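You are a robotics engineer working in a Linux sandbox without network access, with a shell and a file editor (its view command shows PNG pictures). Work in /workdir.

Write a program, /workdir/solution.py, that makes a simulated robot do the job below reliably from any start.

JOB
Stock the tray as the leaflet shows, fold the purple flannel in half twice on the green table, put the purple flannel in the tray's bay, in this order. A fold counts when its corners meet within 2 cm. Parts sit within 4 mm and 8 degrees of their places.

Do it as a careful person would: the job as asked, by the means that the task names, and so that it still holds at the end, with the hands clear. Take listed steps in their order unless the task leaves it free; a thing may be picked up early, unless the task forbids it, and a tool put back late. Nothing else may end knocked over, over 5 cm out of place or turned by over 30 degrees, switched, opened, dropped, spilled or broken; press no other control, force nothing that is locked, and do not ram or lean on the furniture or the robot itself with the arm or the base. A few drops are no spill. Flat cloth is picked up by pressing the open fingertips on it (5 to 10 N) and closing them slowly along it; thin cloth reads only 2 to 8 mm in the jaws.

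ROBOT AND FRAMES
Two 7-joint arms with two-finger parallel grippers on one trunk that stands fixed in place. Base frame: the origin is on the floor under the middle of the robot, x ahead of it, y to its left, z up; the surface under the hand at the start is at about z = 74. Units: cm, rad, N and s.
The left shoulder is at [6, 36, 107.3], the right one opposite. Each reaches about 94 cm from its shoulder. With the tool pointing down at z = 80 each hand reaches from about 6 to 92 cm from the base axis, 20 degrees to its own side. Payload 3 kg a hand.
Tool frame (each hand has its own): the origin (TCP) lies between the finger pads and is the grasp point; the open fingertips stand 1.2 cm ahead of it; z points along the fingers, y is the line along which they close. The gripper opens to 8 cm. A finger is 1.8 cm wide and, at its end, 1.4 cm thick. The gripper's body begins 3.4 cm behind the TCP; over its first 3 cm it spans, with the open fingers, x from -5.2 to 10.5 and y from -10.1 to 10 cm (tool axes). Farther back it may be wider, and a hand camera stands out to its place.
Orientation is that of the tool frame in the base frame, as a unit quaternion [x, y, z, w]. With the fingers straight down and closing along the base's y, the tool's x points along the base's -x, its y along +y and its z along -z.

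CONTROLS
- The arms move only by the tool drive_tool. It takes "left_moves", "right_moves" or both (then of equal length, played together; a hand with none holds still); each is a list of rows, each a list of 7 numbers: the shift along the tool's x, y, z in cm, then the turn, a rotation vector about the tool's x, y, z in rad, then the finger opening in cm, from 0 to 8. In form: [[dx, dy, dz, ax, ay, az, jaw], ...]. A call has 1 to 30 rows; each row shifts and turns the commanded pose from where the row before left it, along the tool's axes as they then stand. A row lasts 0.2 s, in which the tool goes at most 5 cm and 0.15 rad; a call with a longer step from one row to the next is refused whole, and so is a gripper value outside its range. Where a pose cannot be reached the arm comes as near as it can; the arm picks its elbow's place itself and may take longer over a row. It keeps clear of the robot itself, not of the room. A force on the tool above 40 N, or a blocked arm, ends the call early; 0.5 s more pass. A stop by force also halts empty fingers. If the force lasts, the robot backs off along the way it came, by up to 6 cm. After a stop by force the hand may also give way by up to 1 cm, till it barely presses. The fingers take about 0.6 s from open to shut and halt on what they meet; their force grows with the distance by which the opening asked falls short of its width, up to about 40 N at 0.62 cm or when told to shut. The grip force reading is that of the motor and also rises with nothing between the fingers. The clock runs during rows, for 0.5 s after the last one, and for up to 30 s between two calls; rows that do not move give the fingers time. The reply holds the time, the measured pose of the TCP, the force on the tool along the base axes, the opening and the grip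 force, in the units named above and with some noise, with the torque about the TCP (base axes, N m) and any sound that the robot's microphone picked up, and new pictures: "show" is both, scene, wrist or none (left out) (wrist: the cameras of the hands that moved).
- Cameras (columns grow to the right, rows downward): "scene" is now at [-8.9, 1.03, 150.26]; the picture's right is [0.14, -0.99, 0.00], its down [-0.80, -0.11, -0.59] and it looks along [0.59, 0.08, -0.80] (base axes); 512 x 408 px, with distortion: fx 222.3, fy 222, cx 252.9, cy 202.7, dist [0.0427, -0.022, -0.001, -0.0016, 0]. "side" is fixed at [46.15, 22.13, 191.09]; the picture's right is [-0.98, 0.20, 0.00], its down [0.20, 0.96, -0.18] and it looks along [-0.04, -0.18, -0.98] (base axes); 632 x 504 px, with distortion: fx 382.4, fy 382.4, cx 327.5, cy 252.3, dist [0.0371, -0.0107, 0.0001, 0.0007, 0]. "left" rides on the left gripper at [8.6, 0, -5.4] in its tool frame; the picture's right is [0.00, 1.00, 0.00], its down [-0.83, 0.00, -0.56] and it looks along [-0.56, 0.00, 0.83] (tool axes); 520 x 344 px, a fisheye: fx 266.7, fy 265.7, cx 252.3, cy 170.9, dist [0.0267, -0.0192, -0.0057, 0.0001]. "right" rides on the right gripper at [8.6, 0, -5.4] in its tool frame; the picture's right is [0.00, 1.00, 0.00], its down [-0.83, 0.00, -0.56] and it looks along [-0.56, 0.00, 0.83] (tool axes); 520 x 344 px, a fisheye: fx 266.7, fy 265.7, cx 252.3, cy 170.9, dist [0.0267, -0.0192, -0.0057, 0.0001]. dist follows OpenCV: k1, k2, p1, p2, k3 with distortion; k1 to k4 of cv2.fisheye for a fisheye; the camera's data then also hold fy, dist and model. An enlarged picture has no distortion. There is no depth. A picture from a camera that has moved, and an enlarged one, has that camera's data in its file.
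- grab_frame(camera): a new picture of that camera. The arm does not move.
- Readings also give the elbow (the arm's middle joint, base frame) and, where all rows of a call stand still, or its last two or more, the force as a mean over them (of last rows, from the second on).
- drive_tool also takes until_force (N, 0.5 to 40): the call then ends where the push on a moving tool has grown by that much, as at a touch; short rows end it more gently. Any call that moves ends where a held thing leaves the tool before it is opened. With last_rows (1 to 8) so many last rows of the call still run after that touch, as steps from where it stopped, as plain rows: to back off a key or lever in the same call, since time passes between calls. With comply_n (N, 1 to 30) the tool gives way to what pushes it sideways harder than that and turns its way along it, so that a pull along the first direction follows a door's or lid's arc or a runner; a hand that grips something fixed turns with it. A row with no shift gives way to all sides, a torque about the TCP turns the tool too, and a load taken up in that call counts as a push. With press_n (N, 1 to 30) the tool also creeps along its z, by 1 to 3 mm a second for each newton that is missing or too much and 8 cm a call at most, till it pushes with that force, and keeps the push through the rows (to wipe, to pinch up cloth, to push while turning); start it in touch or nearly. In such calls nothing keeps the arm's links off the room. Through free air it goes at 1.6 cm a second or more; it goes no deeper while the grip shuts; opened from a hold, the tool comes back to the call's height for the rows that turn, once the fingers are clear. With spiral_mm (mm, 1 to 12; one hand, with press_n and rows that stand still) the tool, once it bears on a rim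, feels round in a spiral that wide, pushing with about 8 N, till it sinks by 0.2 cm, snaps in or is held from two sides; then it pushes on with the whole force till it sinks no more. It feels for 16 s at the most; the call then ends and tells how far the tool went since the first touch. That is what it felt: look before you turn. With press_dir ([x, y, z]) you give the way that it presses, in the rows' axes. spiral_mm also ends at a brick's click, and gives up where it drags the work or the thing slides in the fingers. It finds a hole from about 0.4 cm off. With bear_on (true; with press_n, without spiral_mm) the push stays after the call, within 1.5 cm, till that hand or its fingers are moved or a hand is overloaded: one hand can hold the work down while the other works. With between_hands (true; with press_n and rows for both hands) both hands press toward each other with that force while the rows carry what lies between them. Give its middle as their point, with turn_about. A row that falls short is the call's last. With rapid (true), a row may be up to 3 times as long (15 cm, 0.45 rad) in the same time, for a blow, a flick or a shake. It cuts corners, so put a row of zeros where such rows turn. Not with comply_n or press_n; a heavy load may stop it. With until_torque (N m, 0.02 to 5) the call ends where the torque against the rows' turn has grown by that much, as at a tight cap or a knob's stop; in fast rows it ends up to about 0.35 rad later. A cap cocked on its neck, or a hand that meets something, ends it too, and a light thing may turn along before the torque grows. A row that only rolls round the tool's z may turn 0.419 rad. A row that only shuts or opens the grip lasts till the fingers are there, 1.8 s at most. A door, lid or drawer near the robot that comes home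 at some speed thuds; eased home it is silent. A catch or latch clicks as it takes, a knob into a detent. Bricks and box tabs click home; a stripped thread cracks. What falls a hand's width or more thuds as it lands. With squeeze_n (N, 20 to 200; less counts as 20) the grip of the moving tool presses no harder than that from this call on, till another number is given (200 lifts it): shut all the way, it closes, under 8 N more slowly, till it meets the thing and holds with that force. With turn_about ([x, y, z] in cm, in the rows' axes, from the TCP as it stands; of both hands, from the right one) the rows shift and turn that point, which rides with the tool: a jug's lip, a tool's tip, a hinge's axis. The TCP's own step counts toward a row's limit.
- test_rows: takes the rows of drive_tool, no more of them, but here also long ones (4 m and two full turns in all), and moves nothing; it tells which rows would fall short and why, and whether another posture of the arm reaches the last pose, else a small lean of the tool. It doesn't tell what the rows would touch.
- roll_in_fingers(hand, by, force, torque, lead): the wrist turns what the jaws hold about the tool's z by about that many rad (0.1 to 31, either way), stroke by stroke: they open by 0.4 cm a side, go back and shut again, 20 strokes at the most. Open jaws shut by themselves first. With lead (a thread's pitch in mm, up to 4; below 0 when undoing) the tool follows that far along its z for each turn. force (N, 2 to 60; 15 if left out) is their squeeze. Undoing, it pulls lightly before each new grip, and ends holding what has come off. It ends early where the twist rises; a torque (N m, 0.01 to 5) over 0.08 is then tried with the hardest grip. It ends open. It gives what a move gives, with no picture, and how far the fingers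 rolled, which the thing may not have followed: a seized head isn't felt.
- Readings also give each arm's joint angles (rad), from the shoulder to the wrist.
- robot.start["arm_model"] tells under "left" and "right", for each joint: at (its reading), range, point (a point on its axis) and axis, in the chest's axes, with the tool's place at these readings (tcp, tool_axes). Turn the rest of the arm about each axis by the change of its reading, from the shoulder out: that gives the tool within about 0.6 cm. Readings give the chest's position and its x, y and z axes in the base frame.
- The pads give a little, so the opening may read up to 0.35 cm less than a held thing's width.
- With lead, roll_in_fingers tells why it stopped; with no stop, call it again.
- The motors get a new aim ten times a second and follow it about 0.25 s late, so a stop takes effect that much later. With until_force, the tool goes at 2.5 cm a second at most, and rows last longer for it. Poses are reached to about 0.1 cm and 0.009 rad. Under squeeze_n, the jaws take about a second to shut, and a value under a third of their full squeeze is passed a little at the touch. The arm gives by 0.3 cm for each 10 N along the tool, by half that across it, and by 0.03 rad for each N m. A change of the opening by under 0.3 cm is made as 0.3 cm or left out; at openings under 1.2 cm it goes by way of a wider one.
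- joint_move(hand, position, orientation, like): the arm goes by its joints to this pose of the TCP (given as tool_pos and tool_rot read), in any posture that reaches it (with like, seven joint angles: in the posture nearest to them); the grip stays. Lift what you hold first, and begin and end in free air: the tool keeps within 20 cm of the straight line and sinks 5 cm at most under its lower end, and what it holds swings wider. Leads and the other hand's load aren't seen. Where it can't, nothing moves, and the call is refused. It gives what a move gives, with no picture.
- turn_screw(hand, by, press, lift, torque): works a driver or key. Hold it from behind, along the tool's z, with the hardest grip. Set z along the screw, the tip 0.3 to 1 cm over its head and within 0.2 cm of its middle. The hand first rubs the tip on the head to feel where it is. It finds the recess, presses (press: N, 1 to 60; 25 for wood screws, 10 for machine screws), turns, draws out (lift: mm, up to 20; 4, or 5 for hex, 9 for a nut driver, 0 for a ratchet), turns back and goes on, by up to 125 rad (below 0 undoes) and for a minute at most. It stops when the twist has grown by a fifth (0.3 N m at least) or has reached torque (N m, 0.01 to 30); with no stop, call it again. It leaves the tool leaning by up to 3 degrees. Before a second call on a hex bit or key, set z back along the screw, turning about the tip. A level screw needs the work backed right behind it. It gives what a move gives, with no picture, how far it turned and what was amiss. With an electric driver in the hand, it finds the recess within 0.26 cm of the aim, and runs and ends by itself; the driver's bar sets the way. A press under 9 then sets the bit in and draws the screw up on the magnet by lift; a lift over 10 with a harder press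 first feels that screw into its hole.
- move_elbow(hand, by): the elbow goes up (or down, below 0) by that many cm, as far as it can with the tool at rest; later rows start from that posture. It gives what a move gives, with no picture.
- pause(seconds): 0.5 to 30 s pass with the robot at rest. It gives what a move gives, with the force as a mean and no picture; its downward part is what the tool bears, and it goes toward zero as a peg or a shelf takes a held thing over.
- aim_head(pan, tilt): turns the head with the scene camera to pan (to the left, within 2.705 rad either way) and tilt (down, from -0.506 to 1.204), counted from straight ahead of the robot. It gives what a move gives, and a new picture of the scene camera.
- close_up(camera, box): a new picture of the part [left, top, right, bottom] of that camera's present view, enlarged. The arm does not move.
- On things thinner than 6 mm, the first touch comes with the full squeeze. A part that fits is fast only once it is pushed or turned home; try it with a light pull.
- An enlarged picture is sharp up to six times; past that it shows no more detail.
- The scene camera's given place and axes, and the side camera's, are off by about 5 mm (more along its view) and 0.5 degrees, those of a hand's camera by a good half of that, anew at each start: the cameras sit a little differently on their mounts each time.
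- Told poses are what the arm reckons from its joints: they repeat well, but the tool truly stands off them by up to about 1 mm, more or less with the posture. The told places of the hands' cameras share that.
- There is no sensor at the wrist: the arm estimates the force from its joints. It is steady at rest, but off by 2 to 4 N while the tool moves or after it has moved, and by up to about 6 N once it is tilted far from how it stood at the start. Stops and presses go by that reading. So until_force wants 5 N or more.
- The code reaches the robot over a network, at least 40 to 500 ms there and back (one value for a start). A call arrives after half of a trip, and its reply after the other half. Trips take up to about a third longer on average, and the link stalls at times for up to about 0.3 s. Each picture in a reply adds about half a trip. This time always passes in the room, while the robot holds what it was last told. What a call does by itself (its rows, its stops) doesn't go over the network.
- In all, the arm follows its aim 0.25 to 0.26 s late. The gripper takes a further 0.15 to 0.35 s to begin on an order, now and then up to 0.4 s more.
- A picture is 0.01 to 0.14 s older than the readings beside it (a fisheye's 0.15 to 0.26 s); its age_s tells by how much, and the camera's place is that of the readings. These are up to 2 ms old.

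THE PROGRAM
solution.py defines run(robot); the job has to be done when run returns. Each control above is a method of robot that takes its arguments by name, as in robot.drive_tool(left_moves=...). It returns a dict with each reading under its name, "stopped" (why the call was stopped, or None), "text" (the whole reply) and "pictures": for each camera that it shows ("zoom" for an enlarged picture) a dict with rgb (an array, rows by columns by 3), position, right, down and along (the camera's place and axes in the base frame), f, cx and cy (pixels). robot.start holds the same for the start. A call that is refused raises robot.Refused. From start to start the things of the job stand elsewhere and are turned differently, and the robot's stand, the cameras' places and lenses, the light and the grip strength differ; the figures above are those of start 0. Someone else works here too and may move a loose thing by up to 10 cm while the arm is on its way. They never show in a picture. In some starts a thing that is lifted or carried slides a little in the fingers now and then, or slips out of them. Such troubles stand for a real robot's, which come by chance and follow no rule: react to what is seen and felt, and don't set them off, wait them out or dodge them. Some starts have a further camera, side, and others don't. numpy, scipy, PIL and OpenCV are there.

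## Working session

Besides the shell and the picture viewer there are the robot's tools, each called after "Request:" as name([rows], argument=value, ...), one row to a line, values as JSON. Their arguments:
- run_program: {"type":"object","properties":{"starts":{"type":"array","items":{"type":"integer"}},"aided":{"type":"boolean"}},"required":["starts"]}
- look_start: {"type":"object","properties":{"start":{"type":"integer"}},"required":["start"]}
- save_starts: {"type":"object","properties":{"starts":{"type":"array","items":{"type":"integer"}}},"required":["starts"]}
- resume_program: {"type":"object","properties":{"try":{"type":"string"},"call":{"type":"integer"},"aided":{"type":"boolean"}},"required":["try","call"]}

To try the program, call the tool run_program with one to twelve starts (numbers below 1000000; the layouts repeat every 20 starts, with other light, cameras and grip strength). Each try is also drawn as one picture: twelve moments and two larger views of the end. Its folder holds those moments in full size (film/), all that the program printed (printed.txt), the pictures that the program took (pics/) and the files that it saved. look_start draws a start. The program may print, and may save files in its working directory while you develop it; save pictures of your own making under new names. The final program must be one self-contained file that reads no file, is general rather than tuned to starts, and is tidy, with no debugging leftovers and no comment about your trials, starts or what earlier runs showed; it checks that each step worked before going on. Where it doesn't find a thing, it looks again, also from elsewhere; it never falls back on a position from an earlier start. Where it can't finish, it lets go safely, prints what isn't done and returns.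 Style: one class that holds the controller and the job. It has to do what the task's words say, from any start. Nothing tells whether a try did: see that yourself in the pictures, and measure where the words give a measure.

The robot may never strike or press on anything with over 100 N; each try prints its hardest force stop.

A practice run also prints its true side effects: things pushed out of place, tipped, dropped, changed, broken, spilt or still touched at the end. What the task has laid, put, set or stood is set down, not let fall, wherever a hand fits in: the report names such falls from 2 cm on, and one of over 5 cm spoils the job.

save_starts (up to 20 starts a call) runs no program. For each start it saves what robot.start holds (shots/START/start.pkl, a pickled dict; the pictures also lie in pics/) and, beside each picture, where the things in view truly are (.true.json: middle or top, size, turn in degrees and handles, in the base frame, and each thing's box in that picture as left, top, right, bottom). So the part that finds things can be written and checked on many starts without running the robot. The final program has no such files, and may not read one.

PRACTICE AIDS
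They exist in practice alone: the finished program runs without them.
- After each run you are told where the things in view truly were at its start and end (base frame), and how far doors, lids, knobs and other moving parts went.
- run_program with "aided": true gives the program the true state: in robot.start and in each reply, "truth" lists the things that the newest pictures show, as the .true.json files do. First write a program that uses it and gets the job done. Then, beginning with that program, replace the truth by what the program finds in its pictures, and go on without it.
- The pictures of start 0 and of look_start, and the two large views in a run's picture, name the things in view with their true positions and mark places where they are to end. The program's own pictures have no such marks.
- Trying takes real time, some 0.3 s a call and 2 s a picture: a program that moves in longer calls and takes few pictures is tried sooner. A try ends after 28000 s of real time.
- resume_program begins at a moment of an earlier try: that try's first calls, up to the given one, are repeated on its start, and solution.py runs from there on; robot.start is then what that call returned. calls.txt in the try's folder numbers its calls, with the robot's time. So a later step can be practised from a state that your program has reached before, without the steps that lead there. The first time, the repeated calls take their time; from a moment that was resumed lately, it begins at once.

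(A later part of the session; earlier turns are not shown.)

View /workdir/v/a.png

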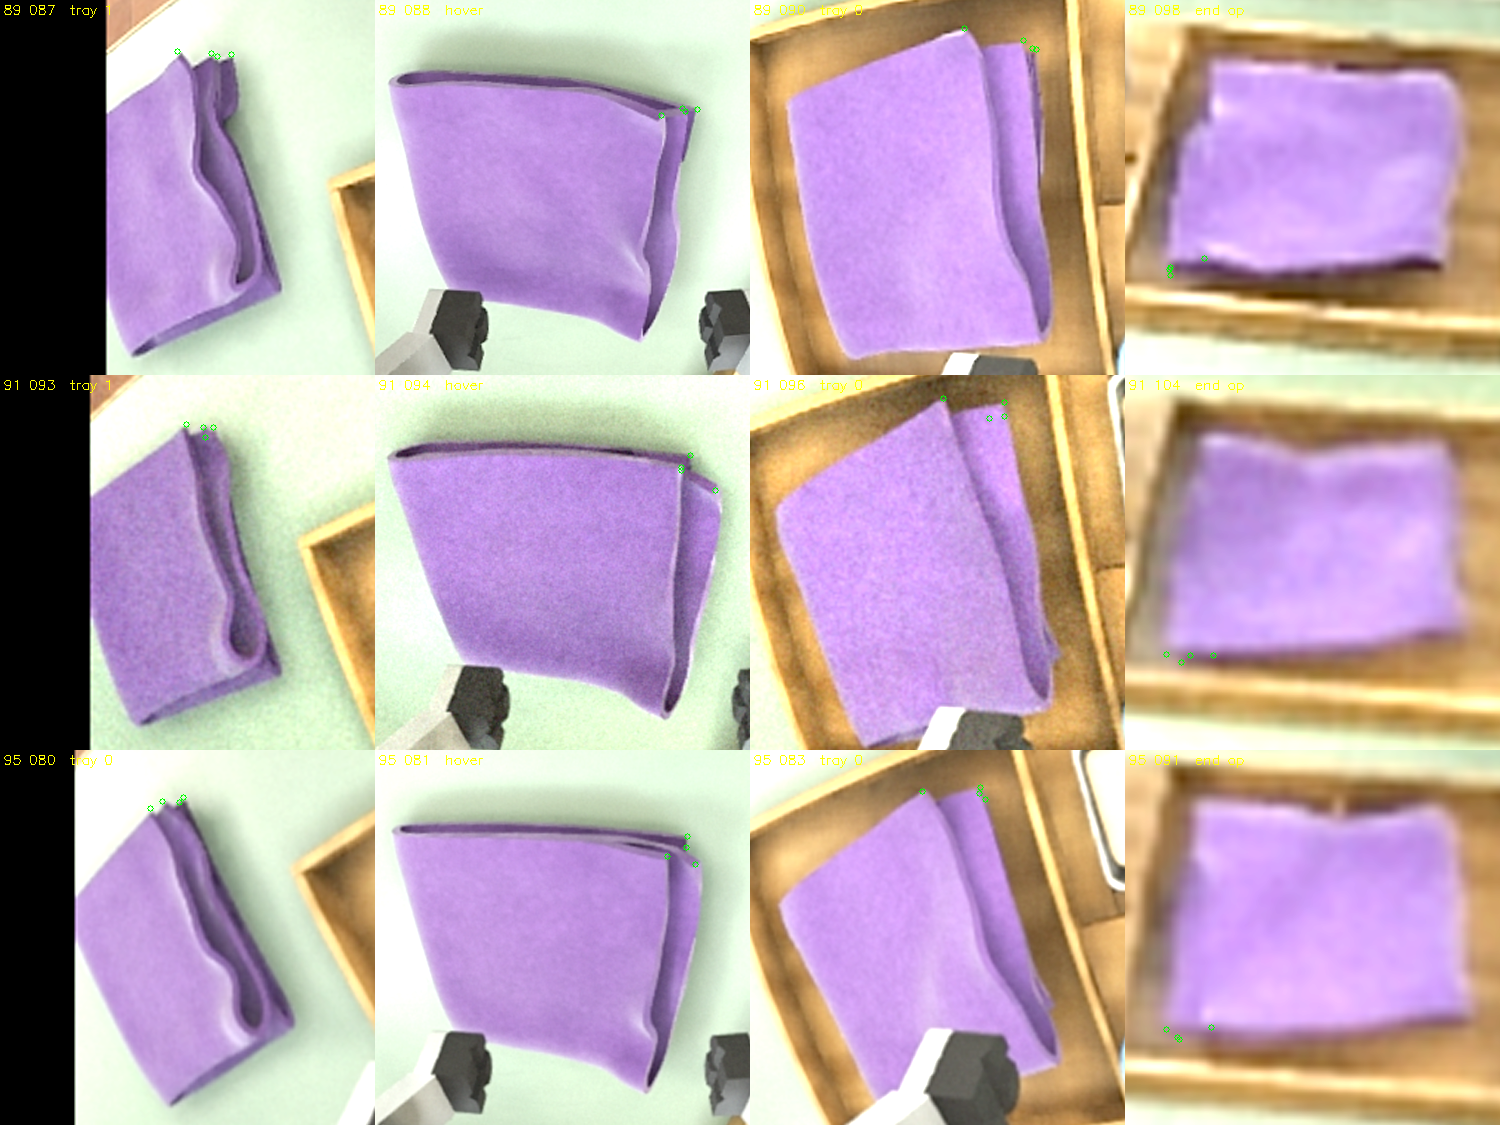

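```bash
cd /workdir; ls -d runs/01[1-6]*; for r in runs/01[2-6]_start6; do echo "== $r"; grep -n "def run" -A32 $r/solution.py | cut -c1-210 | tail -32 | head -24; head -c 900 $r/printed.txt; done 2>&1 | head -120
```

```text
runs/011_start6
runs/012_start6
runs/013_start6
runs/014_start6
runs/015_start6
runs/016_start13
runs/016_start15
runs/016_start5
== runs/012_start6
92:def run(robot):
93-    s=Dev(robot)
94-    s.take(robot.aim_head(pan=0.15,tilt=0.85))
95-    C=s.fl();yl=C[:,1].mean()
96-    if MODE=='fold':
97-        d=np.array([0,1.]);tip=np.array([58.,yl-14.6]);bite=5.5;roll=12
98-    elif MODE=='loose':
99-        d=np.array([0,-1.]);tip=np.array([59.,yl+.5]);bite=5.5;roll=12
100-    elif MODE=='open':
101-        d=np.array([-1,0.]);tip=np.array([65.8,yl-6]);bite=5.5;roll=12
102-    elif MODE=='closed':
103-        d=np.array([1,0.]);tip=np.array([50.3,yl-6]);bite=5.5;roll=12
104-    yaw=wrap(ang(d)-90,-40,180)
105-    out=.8;op=bite+out;z=74.05+1.2*np.cos(np.radians(roll))+(op/2+1.4)*np.sin(np.radians(roll))-.15
106-    g=nip(s,{'left':(tip,d,yaw)},bite=bite,out=out,roll=roll,z=z,show='wrist')['left']
107-    s.go(left=[(P(g,79),),(P(g+d*8,92),ori(yaw))],step=2,hold=3,show='wrist');s.st('up');log(spread(s.fl()))
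108-    s.zoom(P(g+d*8,86),90)
109-    b=np.array([60.4,24.8])
110-    s.go(left=(P(b+d*7,92),),step=2,hold=3)
111-    s.go(left=[(P(b+d*7,87.5),),(P(b+d*3,84),),(P(b-d*2.5,78.5),),(P(b-d*2.8,77.5),)],step=1.5,hold=2,show='wrist');s.st('in');log(spread(s.fl()))
112-    letgo(s,{'left':d},shift=0.5,op=6,up=90)
113-    s.go(left=([42,45,102],DOWN))
114-    s.zoom(P(b,75),70);log(spread(s.fl()))
== runs/013_start6
92:def run(robot):
93-    s=Dev(robot)
94-    s.take(robot.aim_head(pan=0.15,tilt=0.85))
95-    C=s.fl();yl=C[:,1].mean()
96-    if MODE=='fold':
97-        d=np.array([0,1.]);tip=np.array([58.,yl-14.6]);bite=5.5;roll=12
98-    elif MODE=='loose':
99-        d=np.array([0,-1.]);tip=np.array([59.,yl+.5]);bite=5.5;roll=12
100-    elif MODE=='open':
101-        d=np.array([-1,0.]);tip=np.array([65.8,yl-6]);bite=5.5;roll=12
102-    elif MODE=='closed':
103-        d=np.array([1,0.]);tip=np.array([50.3,yl-6]);bite=5.5;roll=12
104-    yaw=wrap(ang(d)-90,-40,180)
105-    out=.8;op=bite+out;z=74.05+1.2*np.cos(np.radians(roll))+(op/2+1.4)*np.sin(np.radians(roll))-.15
106-    g=nip(s,{'left':(tip,d,yaw)},bite=bite,out=out,roll=roll,z=z,show='wrist')['left']
107-    s.go(left=[(P(g,79),),(P(g+d*8,92),ori(yaw))],step=2,hold=3,show='wrist');s.st('up');log(spread(s.fl()))
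108-    s.zoom(P(g+d*8,86),90)
109-    b=np.array([60.4,24.8])
110-    s.go(left=(P(b+d*7,92),),step=2,hold=3)
111-    s.go(left=[(P(b+d*7,87.5),),(P(b+d*3,84),),(P(b-d*2.5,78.5),),(P(b-d*2.8,77.5),)],step=1.5,hold=2,show='wrist');s.st('in');log(spread(s.fl()))
112-    letgo(s,{'left':d},shift=0.5,op=6,up=90)
113-    s.go(left=([42,45,102],DOWN))
114-    s.zoom(P(b,75),70);log(spread(s.fl()))
== runs/014_start6
92:def run(robot):
93-    s=Dev(robot)
94-    s.take(robot.aim_head(pan=0.15,tilt=0.85))
95-    C=s.fl();yl=C[:,1].mean()
96-    if MODE=='fold':
97-        d=np.array([0,1.]);tip=np.array([58.,yl-14.6]);bite=5.5;roll=12
98-    elif MODE=='loose':
99-        d=np.array([0,-1.]);tip=np.array([59.,yl+.5]);bite=5.5;roll=12
100-    elif MODE=='open':
101-        d=np.array([-1,0.]);tip=np.array([65.8,yl-6]);bite=5.5;roll=12
102-    elif MODE=='closed':
103-        d=np.array([1,0.]);tip=np.array([50.3,yl-6]);bite=5.5;roll=12
104-    yaw=wrap(ang(d)-90,-40,180)
105-    out=.8;op=bite+out;z=74.05+1.2*np.cos(np.radians(roll))+(op/2+1.4)*np.sin(np.radians(roll))-.15
106-    g=nip(s,{'left':(tip,d,yaw)},bite=bite,out=out,roll=roll,z=z,show='wrist')['left']
107-    s.go(left=[(P(g,79),),(P(g+d*8,92),ori(yaw))],step=2,hold=3,show='wrist');s.st('up');log(spread(s.fl()))
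108-    s.zoom(P(g+d*8,86),90)
109-    b=np.array([60.4,24.8])
110-    s.go(left=(P(b+d*7,92),),step=2,hold=3)
111-    s.go(left=[(P(b+d*7,87.5),),(P(b+d*3,84),),(P(b-d*2.5,78.5),),(P(b-d*2.8,77.5),)],step=1.5,hold=2,show='wrist');s.st('in');log(spread(s.fl()))
112-    letgo(s,{'left':d},shift=0.5,op=6,up=90)
113-    s.go(left=([42,45,102],DOWN))
114-    s.zoom(P(b,75),70);log(spread(s.fl()))
== runs/015_start6
92:def run(robot):
93-    s=Dev(robot)
94-    s.take(robot.aim_head(pan=0.15,tilt=0.85))
95-    C=s.fl();yl=C[:,1].mean()
96-    if MODE=='fold':
97-        d=np.array([0,1.]);tip=np.array([58.,yl-14.6]);bite=5.5;roll=12
98-    elif MODE=='loose':
99-        d=np.array([0,-1.]);tip=np.array([59.,yl+.5]);bite=5.5;roll=12
100-    elif MODE=='open':
101-        d=np.array([-1,0.]);tip=np.array([65.8,yl-6]);bite=5.5;roll=12
102-    elif MODE=='closed':
103-        d=np.array([1,0.]);tip=np.array([50.3,yl-6]);bite=5.5;roll=12
104-    yaw=wrap(ang(d)-90,-40,180)
105-    out=.8;op=bite+out;z=74.05+1.2*np.cos(np.radians(roll))+(op/2+1.4)*np.sin(np.radians(roll))-.15
106-    g=nip(s,{'left':(tip,d,yaw)},bite=bite,out=out,roll=roll,z=z,show='wrist')['left']
107-    s.go(left=[(P(g,79),),(P(g+d*8,92),ori(yaw))],step=2,hold=3,show='wrist');s.st('up');log(spread(s.fl()))
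108-    s.zoom(P(g+d*8,86),90)
109-    b=np.array([60.4,24.8])
110-    s.go(left=(P(b+d*7,92),),step=2,hold=3)
111-    s.go(left=[(P(b+d*7,87.5),),(P(b+d*3,84),),(P(b-d*2.5,78.5),),(P(b-d*2.8,77.5),)],step=1.5,hold=2,show='wrist');s.st('in');log(spread(s.fl()))
112-    letgo(s,{'left':d},shift=0.5,op=6,up=90)
113-    s.go(left=([42,45,102],DOWN))
114-    s.zoom(P(b,75),70);log(spread(s.fl()))
```

```bash
cd /workdir; grep -v "^      \|tray 0\.[89]\|tray 1" runs/035_start88/log.txt | cut -c1-140 | awk '/^state/{exit}1' | head -150 | tail -135
```

```text
  sight yellow 0.82 E[ 0.06 -0.05  0.  ] y1 t0/0
  held 0.71 0.72 0.74 dev [-0.03  0.02 -0.19][ 0. -0. -0.] E[ 0.   -0.12  0.17] y1 t0/0
  label turn -2 doubt 2 E[ 0.12 -0.04  0.  ] y-1 t0/0
  grip 2.6 39.0
  held 0.65 0.82 0.76 dev [ 0.07 -0.02 -0.29][-0. -1. -2.] E[-0.17  0.06  0.25] y3 t0/0
  down (0, 0) above 0.30 [0.3, 1.7, 3.1]
  sight yellow 0.83 E[-0.03 -0.06  0.  ] y0 t0/0
  check [-0.08  0.06  0.  ] turn -2.1 doubt 2
black t 89.2
  plan cost 2.0 pitch 0 yaw -31 place yaw -30
  sight black 0.83 E[ 0.01 -0.02  0.  ] y2 t0/0
  plan cost 6.6 pitch 0 yaw -28 place yaw -120
  sight black 0.82 E[ 0.03 -0.03  0.  ] y2 t0/0
  held 0.92 0.74 0.77 dev [0.01 0.   0.09][ 0. -1. -2.] E[ 0.09 -0.04 -0.08] y4 t1/0
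  label turn 2 doubt 2 E[ 0.1  -0.05  0.  ] y3 t0/0
  grip 2.6 39.0
  held 0.76 0.85 0.54 dev [0.14 0.01 0.02][ 0. -2.  0.] E[ 0.07 -0.03  0.03] y3 t2/0
  down (0, 0) above 0.02 [1.1, 2.3, 0.6]
  sight black 0.83 E[ 0.03 -0.07  0.  ] y-120 t0/0
  check [-0.04 -0.09  0.  ] turn -122.3 doubt 20
pink t 117.1
  plan cost 2.1 pitch 0 yaw -46 place yaw -30
  sight pink 0.79 E[-0.02 -0.1   0.  ] y1 t0/0
  plan cost 2.0 pitch 0 yaw -25 place yaw -30
  sight pink 0.80 E[-0.01 -0.1   0.  ] y1 t0/0
green t 132.8
  plan cost 2.1 pitch 0 yaw -68 place yaw -50
  sight green 0.74 E[-0.04 -0.13  0.  ] y-0 t0/0
  plan cost 2.2 pitch 0 yaw -63 place yaw -60
  sight green 0.75 E[-0.02 -0.11  0.  ] y1 t0/0
black t 145.1
  plan cost 2.5 pitch 0 yaw -152 place yaw -30
  sight black 0.75 E[ 0.07 -0.09  0.  ] y-43 t0/0
  plan cost 2.1 pitch 0 yaw -15 place yaw 30
  sight black 0.80 E[ 0.06 -0.12  0.  ] y-37 t0/0
  held 0.49 0.46 0.42 dev [ 0.07  0.03 -0.04][ 0.  0. -1.] E[-0.02 -0.07  0.12] y-36 t1/0
  label turn 0 doubt 6 E[-0.13 -0.06  0.  ] y-37 t0/0
  grip 2.6 38.8
  held 0.63 0.77 0.52 dev [ 0.11 -0.04 -0.1 ][-0. -0.  2.] E[-0.04 -0.11  0.14] y-38 t0/0
  down (0, 0) above 0.18 [-0.1, 1.4, -1.0]
  sight black 0.79 E[ 0.01 -0.05  0.  ] y-10 t0/0
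  check [-0.08 -0.01  0.  ] turn 28.7 doubt 18
pink t 175.3
  plan cost 2.8 pitch 0 yaw 159 place yaw -20
  sight pink 0.75 E[-0.04 -0.09  0.  ] y-0 t0/0
  plan cost 2.1 pitch 0 yaw -26 place yaw -30
  sight pink 0.81 E[-0.01 -0.11  0.  ] y0 t0/0
  held 0.59 0.82 0.53 dev [ 0.28  0.11 -0.29][ 0. -1. -2.] E[-0.18  0.    0.26] y2 t1/0
  label turn 0 doubt 2 E[ 0.04 -0.09  0.  ] y1 t0/0
  grip 2.6 39.3
  held 0.66 0.86 0.79 dev [ 0.19 -0.   -0.29][-0. -0. -2.] E[-0.05  0.05  0.22] y2 t1/0
  down (0, 0) above 0.27 [-0.3, 0.5, -1.1]
  sight pink 0.88 E[ 0.02 -0.03  0.  ] y1 t0/0
  check [-0.08  0.05  0.  ] turn -1.7 doubt 2
green t 215.0
  plan cost 3.8 pitch 0 yaw -170 place yaw 10
  sight green 0.78 E[ 0.01 -0.08  0.  ] y-1 t0/0
  plan cost 2.3 pitch 0 yaw 26 place yaw 30
  sight green 0.70 E[ 0.04 -0.1   0.  ] y-3 t0/0
  held 0.23 0.23 0.21 dev [-0.   0.1  0. ][-0.  1.  1.] E[-0.06 -0.1   0.02] y-3 t1/0
black t 236.9
  plan cost 2.1 pitch 0 yaw -1 place yaw -30
  sight black 0.85 E[ 0.   -0.07  0.  ] y-0 t0/0
  held 0.46 0.35 0.35 dev [ 0.05  0.07 -0.06][ 0. -1.  2.] E[-0.06 -0.08  0.05] y-2 t0/0
green t 247.4
  plan cost 2.2 pitch 0 yaw 24 place yaw 30
  sight green 0.71 E[ 0.03 -0.1   0.  ] y-1 t0/0
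  held 0.23 0.25 0.25 dev [-0.07  0.04 -0.07][-0. -0.  2.] E[ 0.03 -0.08  0.12] y-3 t0/0
black t 258.9
  plan cost 2.1 pitch 0 yaw 9 place yaw -30
  sight black 0.85 E[ 0.05 -0.07  0.  ] y-1 t0/0
  held 0.46 0.36 0.30 dev [ 0.15  0.08 -0.12][ 0.  2. -1.] E[-0.16 -0.08  0.18] y-0 t2/0
green t 269.0
  plan cost 2.2 pitch 0 yaw 26 place yaw 30
  sight green 0.69 E[ 0.02 -0.09  0.  ] y-35 t0/0
  plan cost 1.9 pitch 0 yaw -68 place yaw -30
  sight green 0.72 E[-0.01 -0.13  0.  ] y-0 t0/0
  plan cost 2.3 pitch 0 yaw 27 place yaw 30
  sight green 0.69 E[ 0.03 -0.07  0.  ] y-35 t0/0
  plan cost 1.9 pitch 0 yaw -68 place yaw -30
  sight green 0.72 E[ 0.   -0.15  0.  ] y0 t0/0
  plan cost 2.4 pitch 0 yaw 27 place yaw 30
  sight green 0.68 E[ 0.02 -0.07  0.  ] y-36 t0/0
  plan cost 1.9 pitch 0 yaw -69 place yaw -30
  sight green 0.74 E[-0.03 -0.13  0.  ] y-0 t0/0
  plan cost 2.3 pitch 0 yaw 27 place yaw 30
  sight green 0.68 E[ 0.03 -0.07  0.  ] y-35 t0/0
  plan cost 1.9 pitch 0 yaw -68 place yaw -30
  sight green 0.75 E[-0.  -0.1  0. ] y0 t0/0
black t 310.3
  plan cost 2.2 pitch 0 yaw 8 place yaw -30
  sight black 0.84 E[ 0.02 -0.1   0.  ] y-1 t0/0
  held 0.45 0.36 0.33 dev [0.08 0.12 0.04][ 0. -1. -1.] E[-0.09 -0.08 -0.01] y-0 t1/0
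green t 322.9
  plan cost 2.3 pitch 0 yaw 27 place yaw 30
  sight green 0.70 E[ 0.03 -0.08  0.  ] y-35 t0/0
  plan cost 1.9 pitch 0 yaw -68 place yaw -30
  sight green 0.75 E[-0.01 -0.12  0.  ] y-0 t0/0
  plan cost 2.3 pitch 0 yaw 27 place yaw 30
  sight green 0.70 E[ 0.04 -0.09  0.  ] y-35 t0/0
  plan cost 1.9 pitch 0 yaw -68 place yaw -30
  sight green 0.73 E[-0.03 -0.14  0.  ] y0 t0/0
  plan cost 2.3 pitch 0 yaw 27 place yaw 30
  sight green 0.70 E[ 0.01 -0.06  0.  ] y-35 t0/0
  plan cost 1.9 pitch 0 yaw -68 place yaw -30
  sight green 0.74 E[-0.03 -0.12  0.  ] y-0 t0/0
  plan cost 2.3 pitch 0 yaw 27 place yaw 30
  sight green 0.69 E[ 0.03 -0.07  0.  ] y-36 t0/0
  plan cost 1.9 pitch 0 yaw -69 place yaw -30
  sight green 0.72 E[-0.01 -0.12  0.  ] y-0 t0/0
black t 364.7
  plan cost 2.2 pitch 0 yaw 8 place yaw -30
  sight black 0.85 E[ 0.06 -0.09  0.  ] y-1 t0/0
  held 0.44 0.36 0.36 dev [ 0.17  0.03 -0.  ][ 0.  1. -3.] E[-0.17 -0.09 -0.04] y2 t1/0
green t 377.5
  plan cost 2.3 pitch 0 yaw 27 place yaw 30
  sight green 0.69 E[ 0.04 -0.1   0.  ] y-35 t0/0
  plan cost 1.9 pitch 0 yaw -68 place yaw -30
  sight green 0.72 E[-0.03 -0.11  0.  ] y-1 t0/0
  plan cost 2.3 pitch 0 yaw 26 place yaw 30
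  sight green 0.71 E[ 0.03 -0.08  0.  ] y-36 t0/0
  plan cost 1.9 pitch 0 yaw -69 place yaw -30
  sight green 0.73 E[-0.02 -0.13  0.  ] y-1 t0/0
  plan cost 2.3 pitch 0 yaw 26 place yaw 30
  sight green 0.69 E[ 0.03 -0.09  0.  ] y-35 t0/0
  plan cost 1.9 pitch 0 yaw -68 place yaw -30
  sight green 0.75 E[-0.03 -0.12  0.  ] y-0 t0/0
  plan cost 2.3 pitch 0 yaw 27 place yaw 30
  sight green 0.70 E[ 0.03 -0.09  0.  ] y-35 t0/0
  plan cost 1.9 pitch 0 yaw -68 place yaw -30
  sight green 0.74 E[-0.05 -0.12  0.  ] y-1 t0/0
black t 419.0
  plan cost 2.2 pitch 0 yaw 8 place yaw -30
  sight black 0.85 E[ 0.06 -0.08  0.  ] y-1 t0/0
  held 0.45 0.29 0.39 dev [-0.53 -0.09 -0.53][  2. -14.  12.] E[ 0.89 -0.11  0.63] y-12 t15/0
```

```bash
cd /workdir; cat dv.py; python3 dv.py runs/035_start88 'held 0.[24]|sight green 0.6|sight black 0.83 E\[ 0.03 -0.07|dish' 12
```

```text
# view dumps: python3 dv.py run_dir 'regex' [max] -> v/a.png ; draws model lines
import sys,pickle,glob,re,cv2,numpy as np
src=open('src/a_vision.py').read()+(open('src/a2_cloth.py').read() if glob.glob('src/a2_cloth.py') else '')+open('src/b_plan.py').read();exec(src)
def load(f):
    d=pickle.load(open(f,'rb'));p=dict(d['picture']);p['rgb']=cv2.imdecode(p['rgb'],1);d['view']=make_view(p,d['mount'],d['boxes']);return d
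def draw(d,z=1.5):
    v=d['view'];im=cv2.resize(v.rgb,None,fx=z,fy=z,interpolation=cv2.INTER_CUBIC)
    if d['X'] is not None and (d['name'] in SHAPES or d['name']=='tray'):
        L=tray_lines if d['name']=='tray' else part_lines(SHAPES[d['name']])
        P=apply(d['X'],L(v,d['X'])[0]);s=in_sight(v,P)
        for q,ok in zip(project(v,P),s): cv2.circle(im,tuple(int(t) for t in (q+.5)*z),1,(255,0,0) if ok else (0,0,255),-1)
    return im
if __name__=='__main__':
    run=sys.argv[1];L=open(run+'/log.txt','rb').read();out=[]
    for f in sorted(glob.glob(run+'/d*.pkl')):
        n=pickle.load(open(f,'rb'))['line'];line=L[:n].decode().splitlines()[-1]
        if re.search(sys.argv[2],line+' '+f[-8:]):
            print(f[-8:],line[:100]);im=draw(load(f),1.2);cv2.putText(im,f[-8:-4],(5,20),0,.6,(255,255,0),2);out.append(im)
            if len(out)>=(int(sys.argv[3]) if len(sys.argv)>3 else 4): break
    while len(out)%2: out.append(out[0]*0)
    cv2.imwrite('v/a.png',np.vstack([np.hstack(out[i:i+2]) for i in range(0,len(out),2)])[...,::-1])
d015.pkl   sight black 0.83 E[ 0.03 -0.07  0.  ] y-120 t0/0
d022.pkl   held 0.49 0.46 0.42 dev [ 0.07  0.03 -0.04][ 0.  0. -1.] E[-0.02 -0.07  0.12] y-36 t1/0
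d036.pkl   held 0.23 0.23 0.21 dev [-0.   0.1  0. ][-0.  1.  1.] E[-0.06 -0.1   0.02] y-3 t1/0
d038.pkl   held 0.46 0.35 0.35 dev [ 0.05  0.07 -0.06][ 0. -1.  2.] E[-0.06 -0.08  0.05] y-2 t0/0
d040.pkl   held 0.23 0.25 0.25 dev [-0.07  0.04 -0.07][-0. -0.  2.] E[ 0.03 -0.08  0.12] y-3 t0/0
d042.pkl   held 0.46 0.36 0.30 dev [ 0.15  0.08 -0.12][ 0.  2. -1.] E[-0.16 -0.08  0.18] y-0 t2/0
d043.pkl   sight green 0.69 E[ 0.02 -0.09  0.  ] y-35 t0/0
d045.pkl   sight green 0.69 E[ 0.03 -0.07  0.  ] y-35 t0/0
d047.pkl   sight green 0.68 E[ 0.02 -0.07  0.  ] y-36 t0/0
d049.pkl   sight green 0.68 E[ 0.03 -0.07  0.  ] y-35 t0/0
d052.pkl   held 0.45 0.36 0.33 dev [0.08 0.12 0.04][ 0. -1. -1.] E[-0.09 -0.08 -0.01] y-0 t1/0
d059.pkl   sight green 0.69 E[ 0.03 -0.07  0.  ] y-36 t0/0
```

View /workdir/v/a.png

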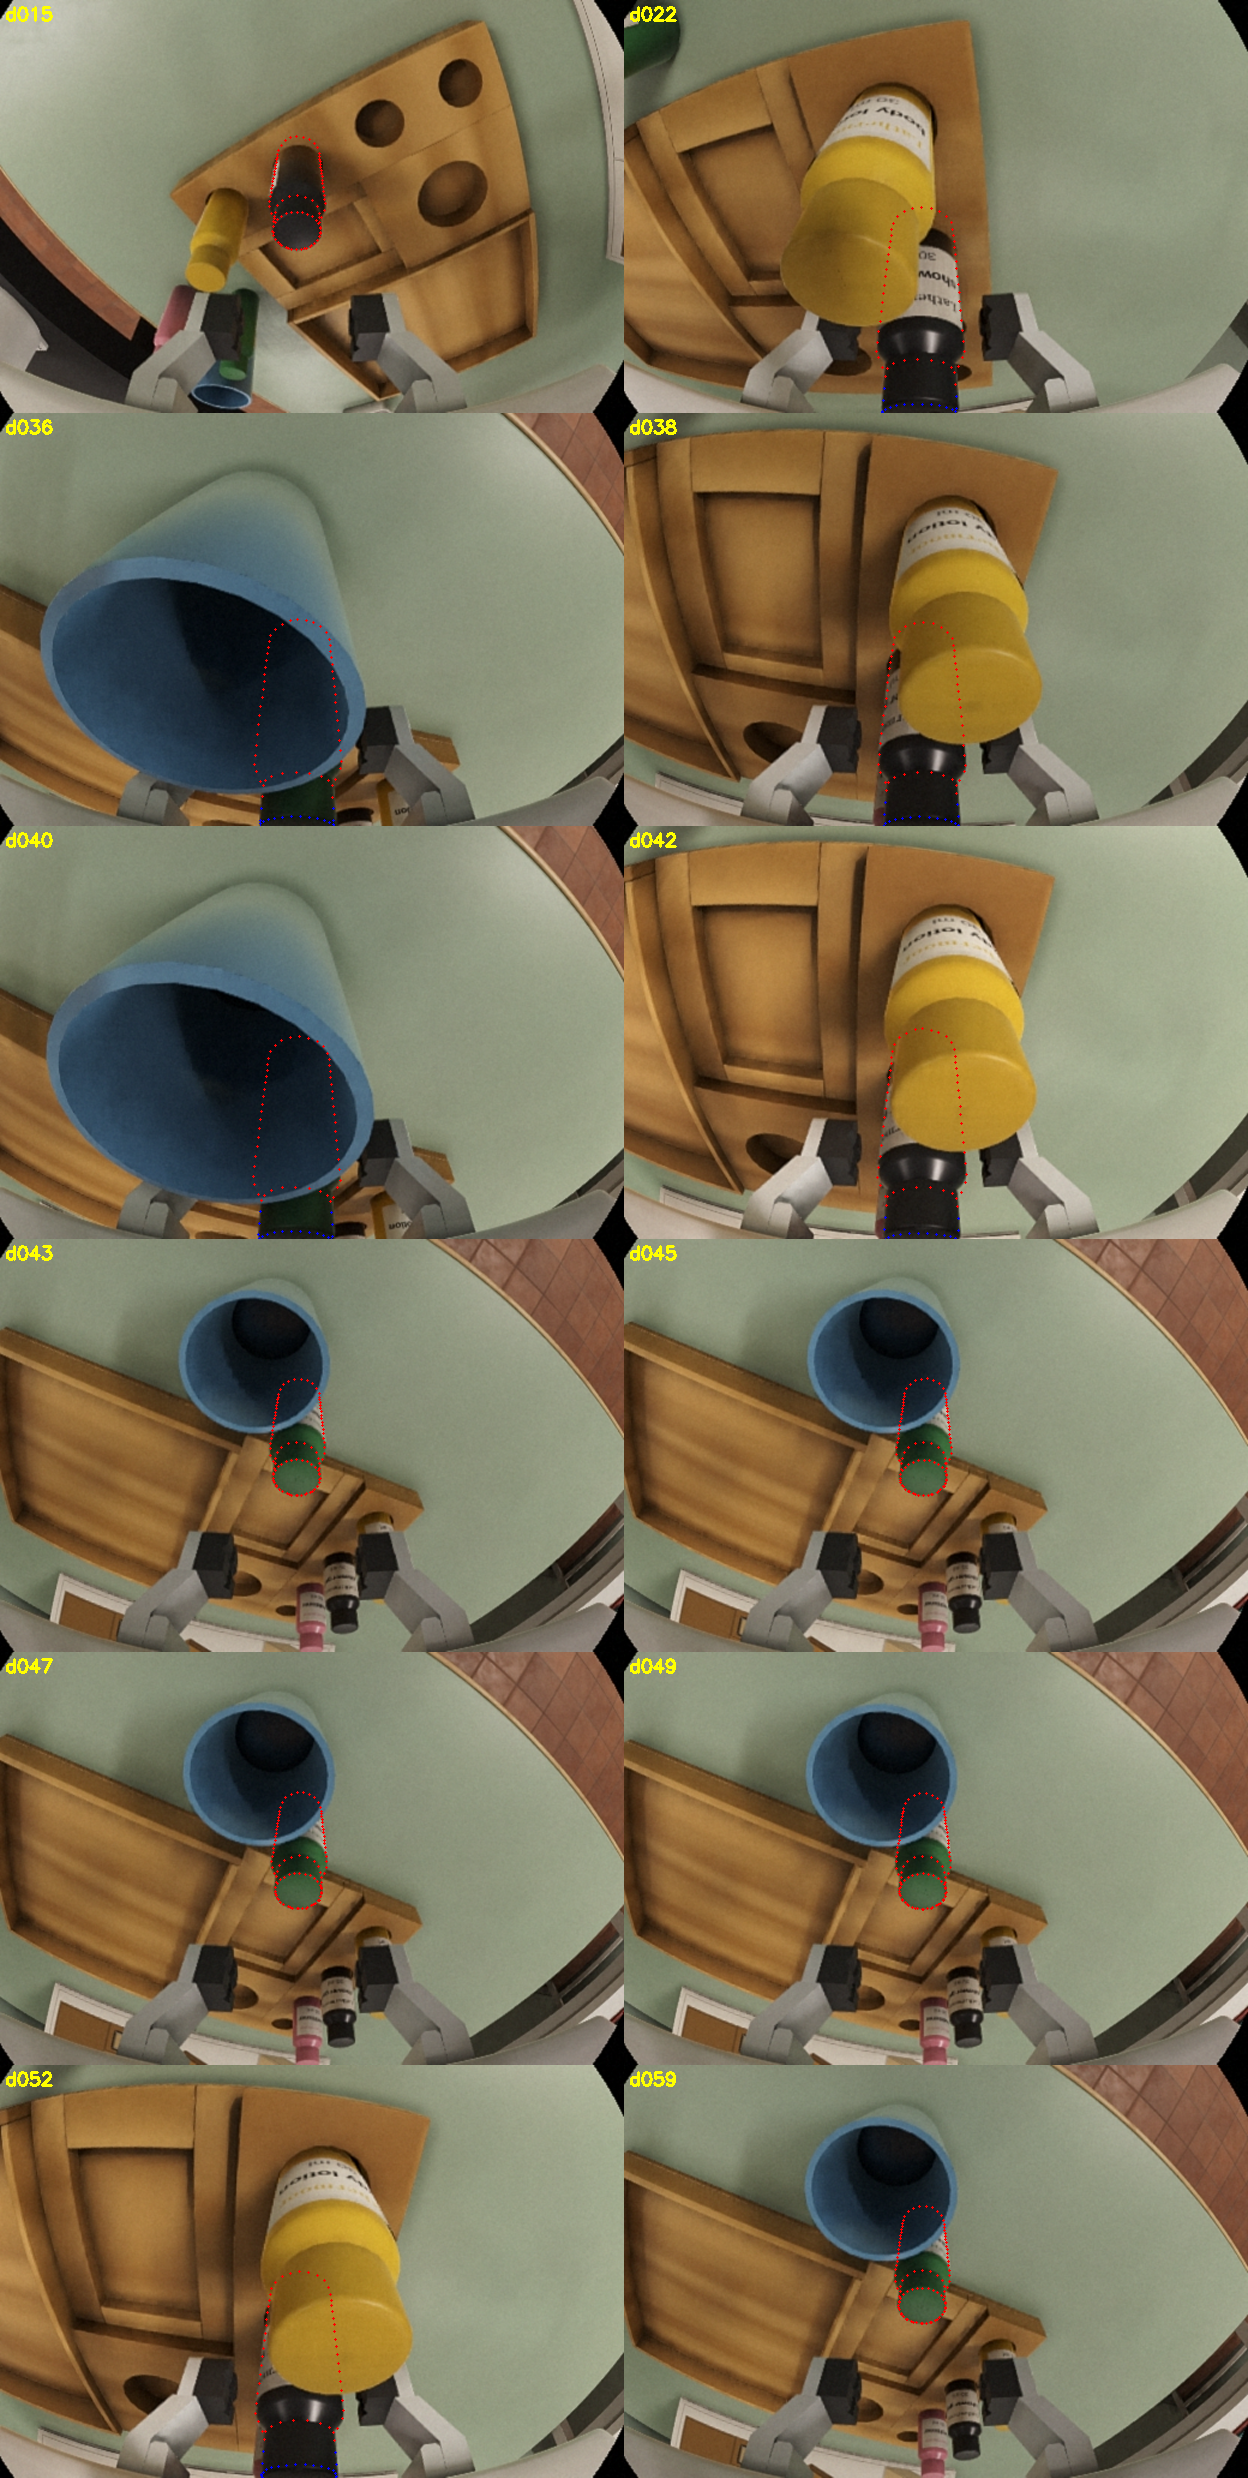

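```bash
cd /workdir; sed -n 213,476p src/a_vision.py
```

```text
# ---------------------------------------------------------------- pictures

def log_colour(rgb):
    level = np.log(np.asarray(rgb, np.float32) + 6)
    return np.stack([level[..., 0] - level[..., 1], level[..., 2] - level[..., 1], level.max(-1)], -1)


def relative_colour(view):
    """The picture's colours relative to that of the green table, which takes the camera's cast out."""
    colour = log_colour(cv2.GaussianBlur(view.rgb, (0, 0), 0.6))
    points = at(grid(np.arange(35, 100), np.arange(-70, 60)), TABLE)
    on_table = sample(colour, project(view, points))[in_sight(view, points)]
    table = TABLE_COLOUR
    for colours, width in ((on_table, (0.1, 0.22, 0.9)), (on_table, (0.05, 0.08, 0.6)), (colour, (0.04, 0.07, 0.5))):
        green = colours[(abs(colours - table) < width).all(-1)]
        if len(green) > 100:
            table = np.median(green, axis=0)
    return colour - table


def colour_maps(colour):
    """For each colour of the job, how likely each pixel is to show it."""
    odds = {name: np.exp(-0.5 * (((colour - np.float32(mean)) / np.float32(spread)) ** 2).sum(-1))
            for name, (mean, spread) in COLOURS.items()}
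    total = sum(odds.values()) + 0.003
    return {name: odd / total for name, odd in odds.items()}


def make_view(picture, mount, boxes=()):
    """mount is the camera's true offset and turn from its told place; boxes are what stands in its way."""
    rgb = np.ascontiguousarray(picture['rgb'], np.uint8)
    view = SimpleNamespace(picture=picture, rgb=rgb, mount=mount, boxes=list(boxes),
                           tone=cv2.GaussianBlur(np.sqrt(rgb.astype(np.float32) / 255 + 0.01), (0, 0), 0.8))
    view.eye = camera_frame(view)[0]
    view.colour = relative_colour(view)
    view.colours = colour_maps(view.colour)
    return view


def camera_frame(view):
    told = np.array([view.picture[axis] for axis in ('right', 'down', 'along')], float)
    return view.picture['position'] + view.mount[:3] @ told, pose(turn=view.mount[3:])[:3, :3] @ told


def project(view, points):
    eye, axes = camera_frame(view)
    x, y, z = np.moveaxis((np.asarray(points, float) - eye) @ axes.T, -1, 0)
    lens = view.picture
    k = lens.get('dist')
    if lens.get('model') == 'fisheye':
        r = np.hypot(x, y) + 1e-9
        t = np.minimum(np.arctan2(r, z), 1.4)
        scale = t * (1 + t ** 2 * (k[0] + t ** 2 * (k[1] + t ** 2 * (k[2] + t ** 2 * k[3])))) / r
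        a, b = x * scale, y * scale
    else:
        a, b = x / np.maximum(z, 0.1), y / np.maximum(z, 0.1)
        if k is not None:
            r2 = np.minimum(a * a + b * b, 3)
            scale = 1 + r2 * (k[0] + r2 * (k[1] + r2 * k[4]))
            a, b = (a * scale + 2 * k[2] * a * b + k[3] * (r2 + 2 * a * a),
                    b * scale + k[2] * (r2 + 2 * b * b) + 2 * k[3] * a * b)
    return np.stack([lens['cx'] + lens['f'] * a, lens['cy'] + lens.get('fy', lens['f']) * b], -1)


def sample(image, pixels):
    rows = pixels.reshape(-1, pixels.shape[-2], 2).astype(np.float32)
    values = cv2.remap(image, rows, None, cv2.INTER_LINEAR, borderMode=cv2.BORDER_REPLICATE)
    return values.reshape(pixels.shape[:-1] + image.shape[2:])


def in_picture(view, pixels):
    return ((pixels > 4) & (pixels < np.array(view.rgb.shape[1::-1]) - 5)).all(-1)


def in_sight(view, points, boxes=()):
    return in_picture(view, project(view, points)) & ~hidden(view.eye, points, view.boxes + list(boxes))


def share(view, name, points, boxes=()):
    """How likely the view shows that colour at each point; zero where it can't see the point."""
    return sample(view.colours[name], project(view, points)) * in_sight(view, points, boxes)


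def pixels_and_normals(view, points, tangents):
    pixels = project(view, points)
    along = unit(project(view, points + 0.05 * tangents) - pixels)
    return pixels, np.stack([-along[:, 1], along[:, 0]], 1)


def nearest_edges(view, points, tangents, reach):
    """For points of a line, the picture's edge within reach pixels across it: places, normals and weights."""
    pixels, normals = pixels_and_normals(view, points, tangents)
    offsets = span(reach + 1, 0.5)
    across = pixels[:, None] + offsets[None, :, None] * normals[:, None]
    along = normals[:, None, ::-1] * (1, -1)
    profile = sum(sample(view.tone, across + step * along) for step in (-1.5, 0, 1.5)) / 3
    slope = norm(profile[:, 2:] - profile[:, :-2], axis=-1)
    before, here, after, offsets = slope[:, :-2], slope[:, 1:-1], slope[:, 2:], offsets[2:-2]
    merit = here * np.exp(-0.5 * (offsets / reach) ** 2) * (here >= before) * (here >= after)
    best = np.arange(len(points)), merit.argmax(1)
    bend = np.minimum(before[best] - 2 * here[best] + after[best], -1e-6)
    shift = offsets[best[1]] + np.clip(0.25 * (before[best] - after[best]) / bend, -0.5, 0.5)
    return pixels + shift[:, None] * normals, normals, np.minimum(here[best] / 0.03, 1) * (merit[best] > 0)


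def fit_edges(views, lines, place, spread, reaches, boxes=()):
    """Robust least squares of a model's lines on the edges in the views.

    place(x) gives the model's pose for the parameters x, which are expected at zero within spread, and
    lines(view, pose) its lines. Returns x and the share of the lines in sight that found their edge.
    """
    spread = np.array(spread, float)
    x, support = np.zeros(len(spread)), 0.0
    for reach in reaches:
        X = place(x)
        matches = []
        for view in views:
            points, tangents = lines(view, X)
            seen = in_sight(view, apply(X, points), boxes)
            if seen.sum() > 5:
                points, tangents = points[seen], tangents[seen]
                matches.append((view, points, *nearest_edges(view, apply(X, points), tangents @ X[:3, :3].T, reach)))
        if not matches:
            return x, 0.0

        def misses(trial):
            Y = place(trial)
            return np.concatenate([((project(m[0], apply(Y, m[1])) - m[2]) * m[3]).sum(1) for m in matches])

        strength, miss = np.concatenate([m[4] for m in matches]), misses(x)
        slopes = np.stack([(misses(x + step) - miss) * 100 for step in np.diag(spread) / 100], 1)
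        change = np.zeros(len(x))
        for _ in range(6):
            weight = strength / (1 + ((miss + slopes @ change) / (0.3 * reach)) ** 2)
            change = -np.linalg.solve(slopes.T @ (weight[:, None] * slopes) + np.eye(len(x)),
                                      slopes.T @ (weight * miss) + x / spread)
        x = x + change * spread
        support = (strength * (abs(misses(x)) < 1.2)).sum() / max(len(miss), 30)
    return x, support


def fit_flat(views, lines, X, reaches, spread=(0.5, 0.5, 4), boxes=()):
    """Fits the place and yaw of a thing that rests at about X."""
    def place(x):
        return pose(X[:3, 3] + at(x, 0), (0, 0, x[2])) @ pose(-X[:3, 3]) @ X

    x, support = fit_edges(views, lines, place, spread, reaches, boxes)
    return place(x), support


def search(view, lines, poses, shifts, colour=None, middle=None, boxes=()):
    """Tries each pose with each shift; returns the best by contrast across its lines and colour within them."""
    best = (-1.0, poses[0])
    step = np.sort(norm(shifts - shifts[0], axis=1))[1]
    for X in poses:
        points, tangents = lines(view, X)
        points, tangents = apply(X, points), tangents @ X[:3, :3].T
        seen = ~hidden(view.eye, points, view.boxes + list(boxes))
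        if seen.sum() < 10:
            continue
        points, tangents = points[seen], tangents[seen]
        across = pixels_and_normals(view, points, tangents)[1]
        across *= max(1.2, 0.7 * step * view.picture['f'] / norm(points.mean(0) - view.eye))
        pixels = project(view, points + shifts[:, None])
        merit = np.minimum(norm(sample(view.tone, pixels + across) - sample(view.tone, pixels - across), axis=-1)
                           / 0.15, 1)
        if colour:
            inner = 0.75 * points + 0.25 * apply(X, middle) + shifts[:, None]
            merit = 0.6 * merit + 0.4 * sample(view.colours[colour], project(view, inner))
        inside = in_picture(view, pixels)
        merit = (merit * inside).sum(1) / np.maximum(inside.sum(1), 0.6 * len(seen))
        if merit.max() > best[0]:
            best = (merit.max(), pose(shifts[merit.argmax()]) @ X)
    return best


def level_shifts(half, step):
    return at(grid(span(half, step), span(half, step)).reshape(-1, 2), 0)


def part_lines(shape, label=False):
    """The lines function of a part: its outline, the rims that face the eye and perhaps its label's edges."""
    def lines(view, X):
        eye = apply(inv(X), view.eye)
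        look = unit(shape.middle - eye)
        plane = np.linalg.svd(look[None])[2][1:]

        def flat(points):
            return ((points - eye) @ plane.T / ((points - eye) @ look)[:, None] * 1000).astype(np.float32)

        found, nearer = [], []
        for piece in sorted(shape.pieces, key=lambda piece: norm(piece.mean(0) - eye)):
            hull = piece[cv2.convexHull(flat(piece), returnPoints=False).ravel()]
            points, tangents = trace(hull, int(np.clip(8 * np.ptp(piece, axis=0).max(), 24, 56)))
            free = [all(cv2.pointPolygonTest(other, tuple(map(float, p)), False) < 0 for other in nearer)
                    for p in flat(points)]
            found.append((points[free], tangents[free]))
            nearer.append(flat(hull))
        found += [trace(rim, 28) for rim in shape.rims if eye[2] > rim[0, 2] + 0.5]
        if label:
            arc = LABEL_RADIUS * bearing(np.linspace(-LABEL_ARC, LABEL_ARC, 20)).T
            points, tangents = trace(np.vstack([at(arc, LABEL_LOW), at(arc[::-1], LABEL_HIGH)]), 60)
            facing = (unit(points[:, :2]) * unit(eye[:2] - points[:, :2])).sum(1) > 0.35
            found.append((points[facing], tangents[facing]))
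        return joined(found)
    return lines


def tray_lines(view, X):
    return TRAY_EDGES


def label_votes(view, X, boxes=()):
    """For each whole degree, how well the view agrees with the label of the bottle at X facing that way."""
    angles = np.arange(360.0)
    around = LABEL_RADIUS * bearing(angles).T

    def band(heights):
        points = apply(X, np.stack([at(around, z) for z in heights]))
        return np.median(sample(view.tone, project(view, points)), axis=0), in_sight(view, points, boxes).all(0)

    (paper, paper_seen), (bare, bare_seen) = band(np.linspace(4.4, 5.3, 10)), band(np.linspace(5.68, 5.9, 3))
    rays = apply(inv(X), view.eye) - at(around, 5)
    toward = (unit(around) * rays[:, :2]).sum(1)
    seen = paper_seen & bare_seen & (toward > 0.35 * norm(rays[:, :2], axis=1)) & (toward > 0.2 * norm(rays, axis=1))
    if not seen.any():
        return np.zeros(len(angles))
    contrast = (paper - bare).max(1) + 0.6 * np.ptp(np.log(paper / bare), axis=1)
    vote = np.clip(2 * contrast / max(0.1, 0.5 * np.percentile(contrast[seen], 90)) - 2, -1, 1) * seen
    return np.where(abs(wrap(angles[:, None] - angles)) < LABEL_ARC, 1, -1) @ vote


def label_turn(votes):
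    """The turn that the votes ask for, and how far off it may be."""
    likely = np.flatnonzero(votes >= votes.max() - 4)
    turn = heading(bearing(likely).sum(1))
    return turn, abs(wrap(likely - turn)).max()


def resting_poses(shape, xy, z, fallen):
    """The ways in which a part can rest with its middle over xy."""
    if not fallen:
        return [standing(xy, yaw, z) for yaw in ([0] if shape.round else range(0, 180, 10))]
    if shape.round:
        return [standing(xy, yaw, z + shape.half[1]) @ pose(turn=(0, 90, 0)) @ pose(-shape.middle)
                for yaw in range(0, 360, 12)]
    return [standing(xy, yaw, z + shape.half[1]) @ pose(turn=(90, 0, 0)) @ pose(-shape.middle)
            for yaw in range(0, 180, 10)]


def colour_spots(view, name, centre, half, boxes=()):
    """Places on the table, best first, where the view shows a patch of that part's colour and size."""
    shape, cell = SHAPES[name], 0.4
    points = at(grid(span(half[0], cell), span(half[1], cell)) + centre[:2], TABLE + 0.6 * shape.height)
    pixels, seen = project(view, points), in_sight(view, points, boxes)
    own = sample(view.colours[name], pixels) * seen
    ground = sample(view.colours['table'] + view.colours['wood'] + view.colours['flannel'], pixels)
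    size = 0.6 * shape.half[1] / cell
    merit = ((cv2.GaussianBlur(own, (0, 0), size) - cv2.GaussianBlur(own, (0, 0), 3.5 * size))
             * np.minimum(cv2.GaussianBlur(ground, (0, 0), 3 / cell) / 0.5, 1))
    peaks = np.argwhere((merit == cv2.dilate(merit, np.ones((15, 15), np.uint8))) & (merit > 0.08))
    return [points[tuple(peak)][:2] for peak in sorted(peaks, key=lambda peak: -merit[tuple(peak)])[:3]]
```

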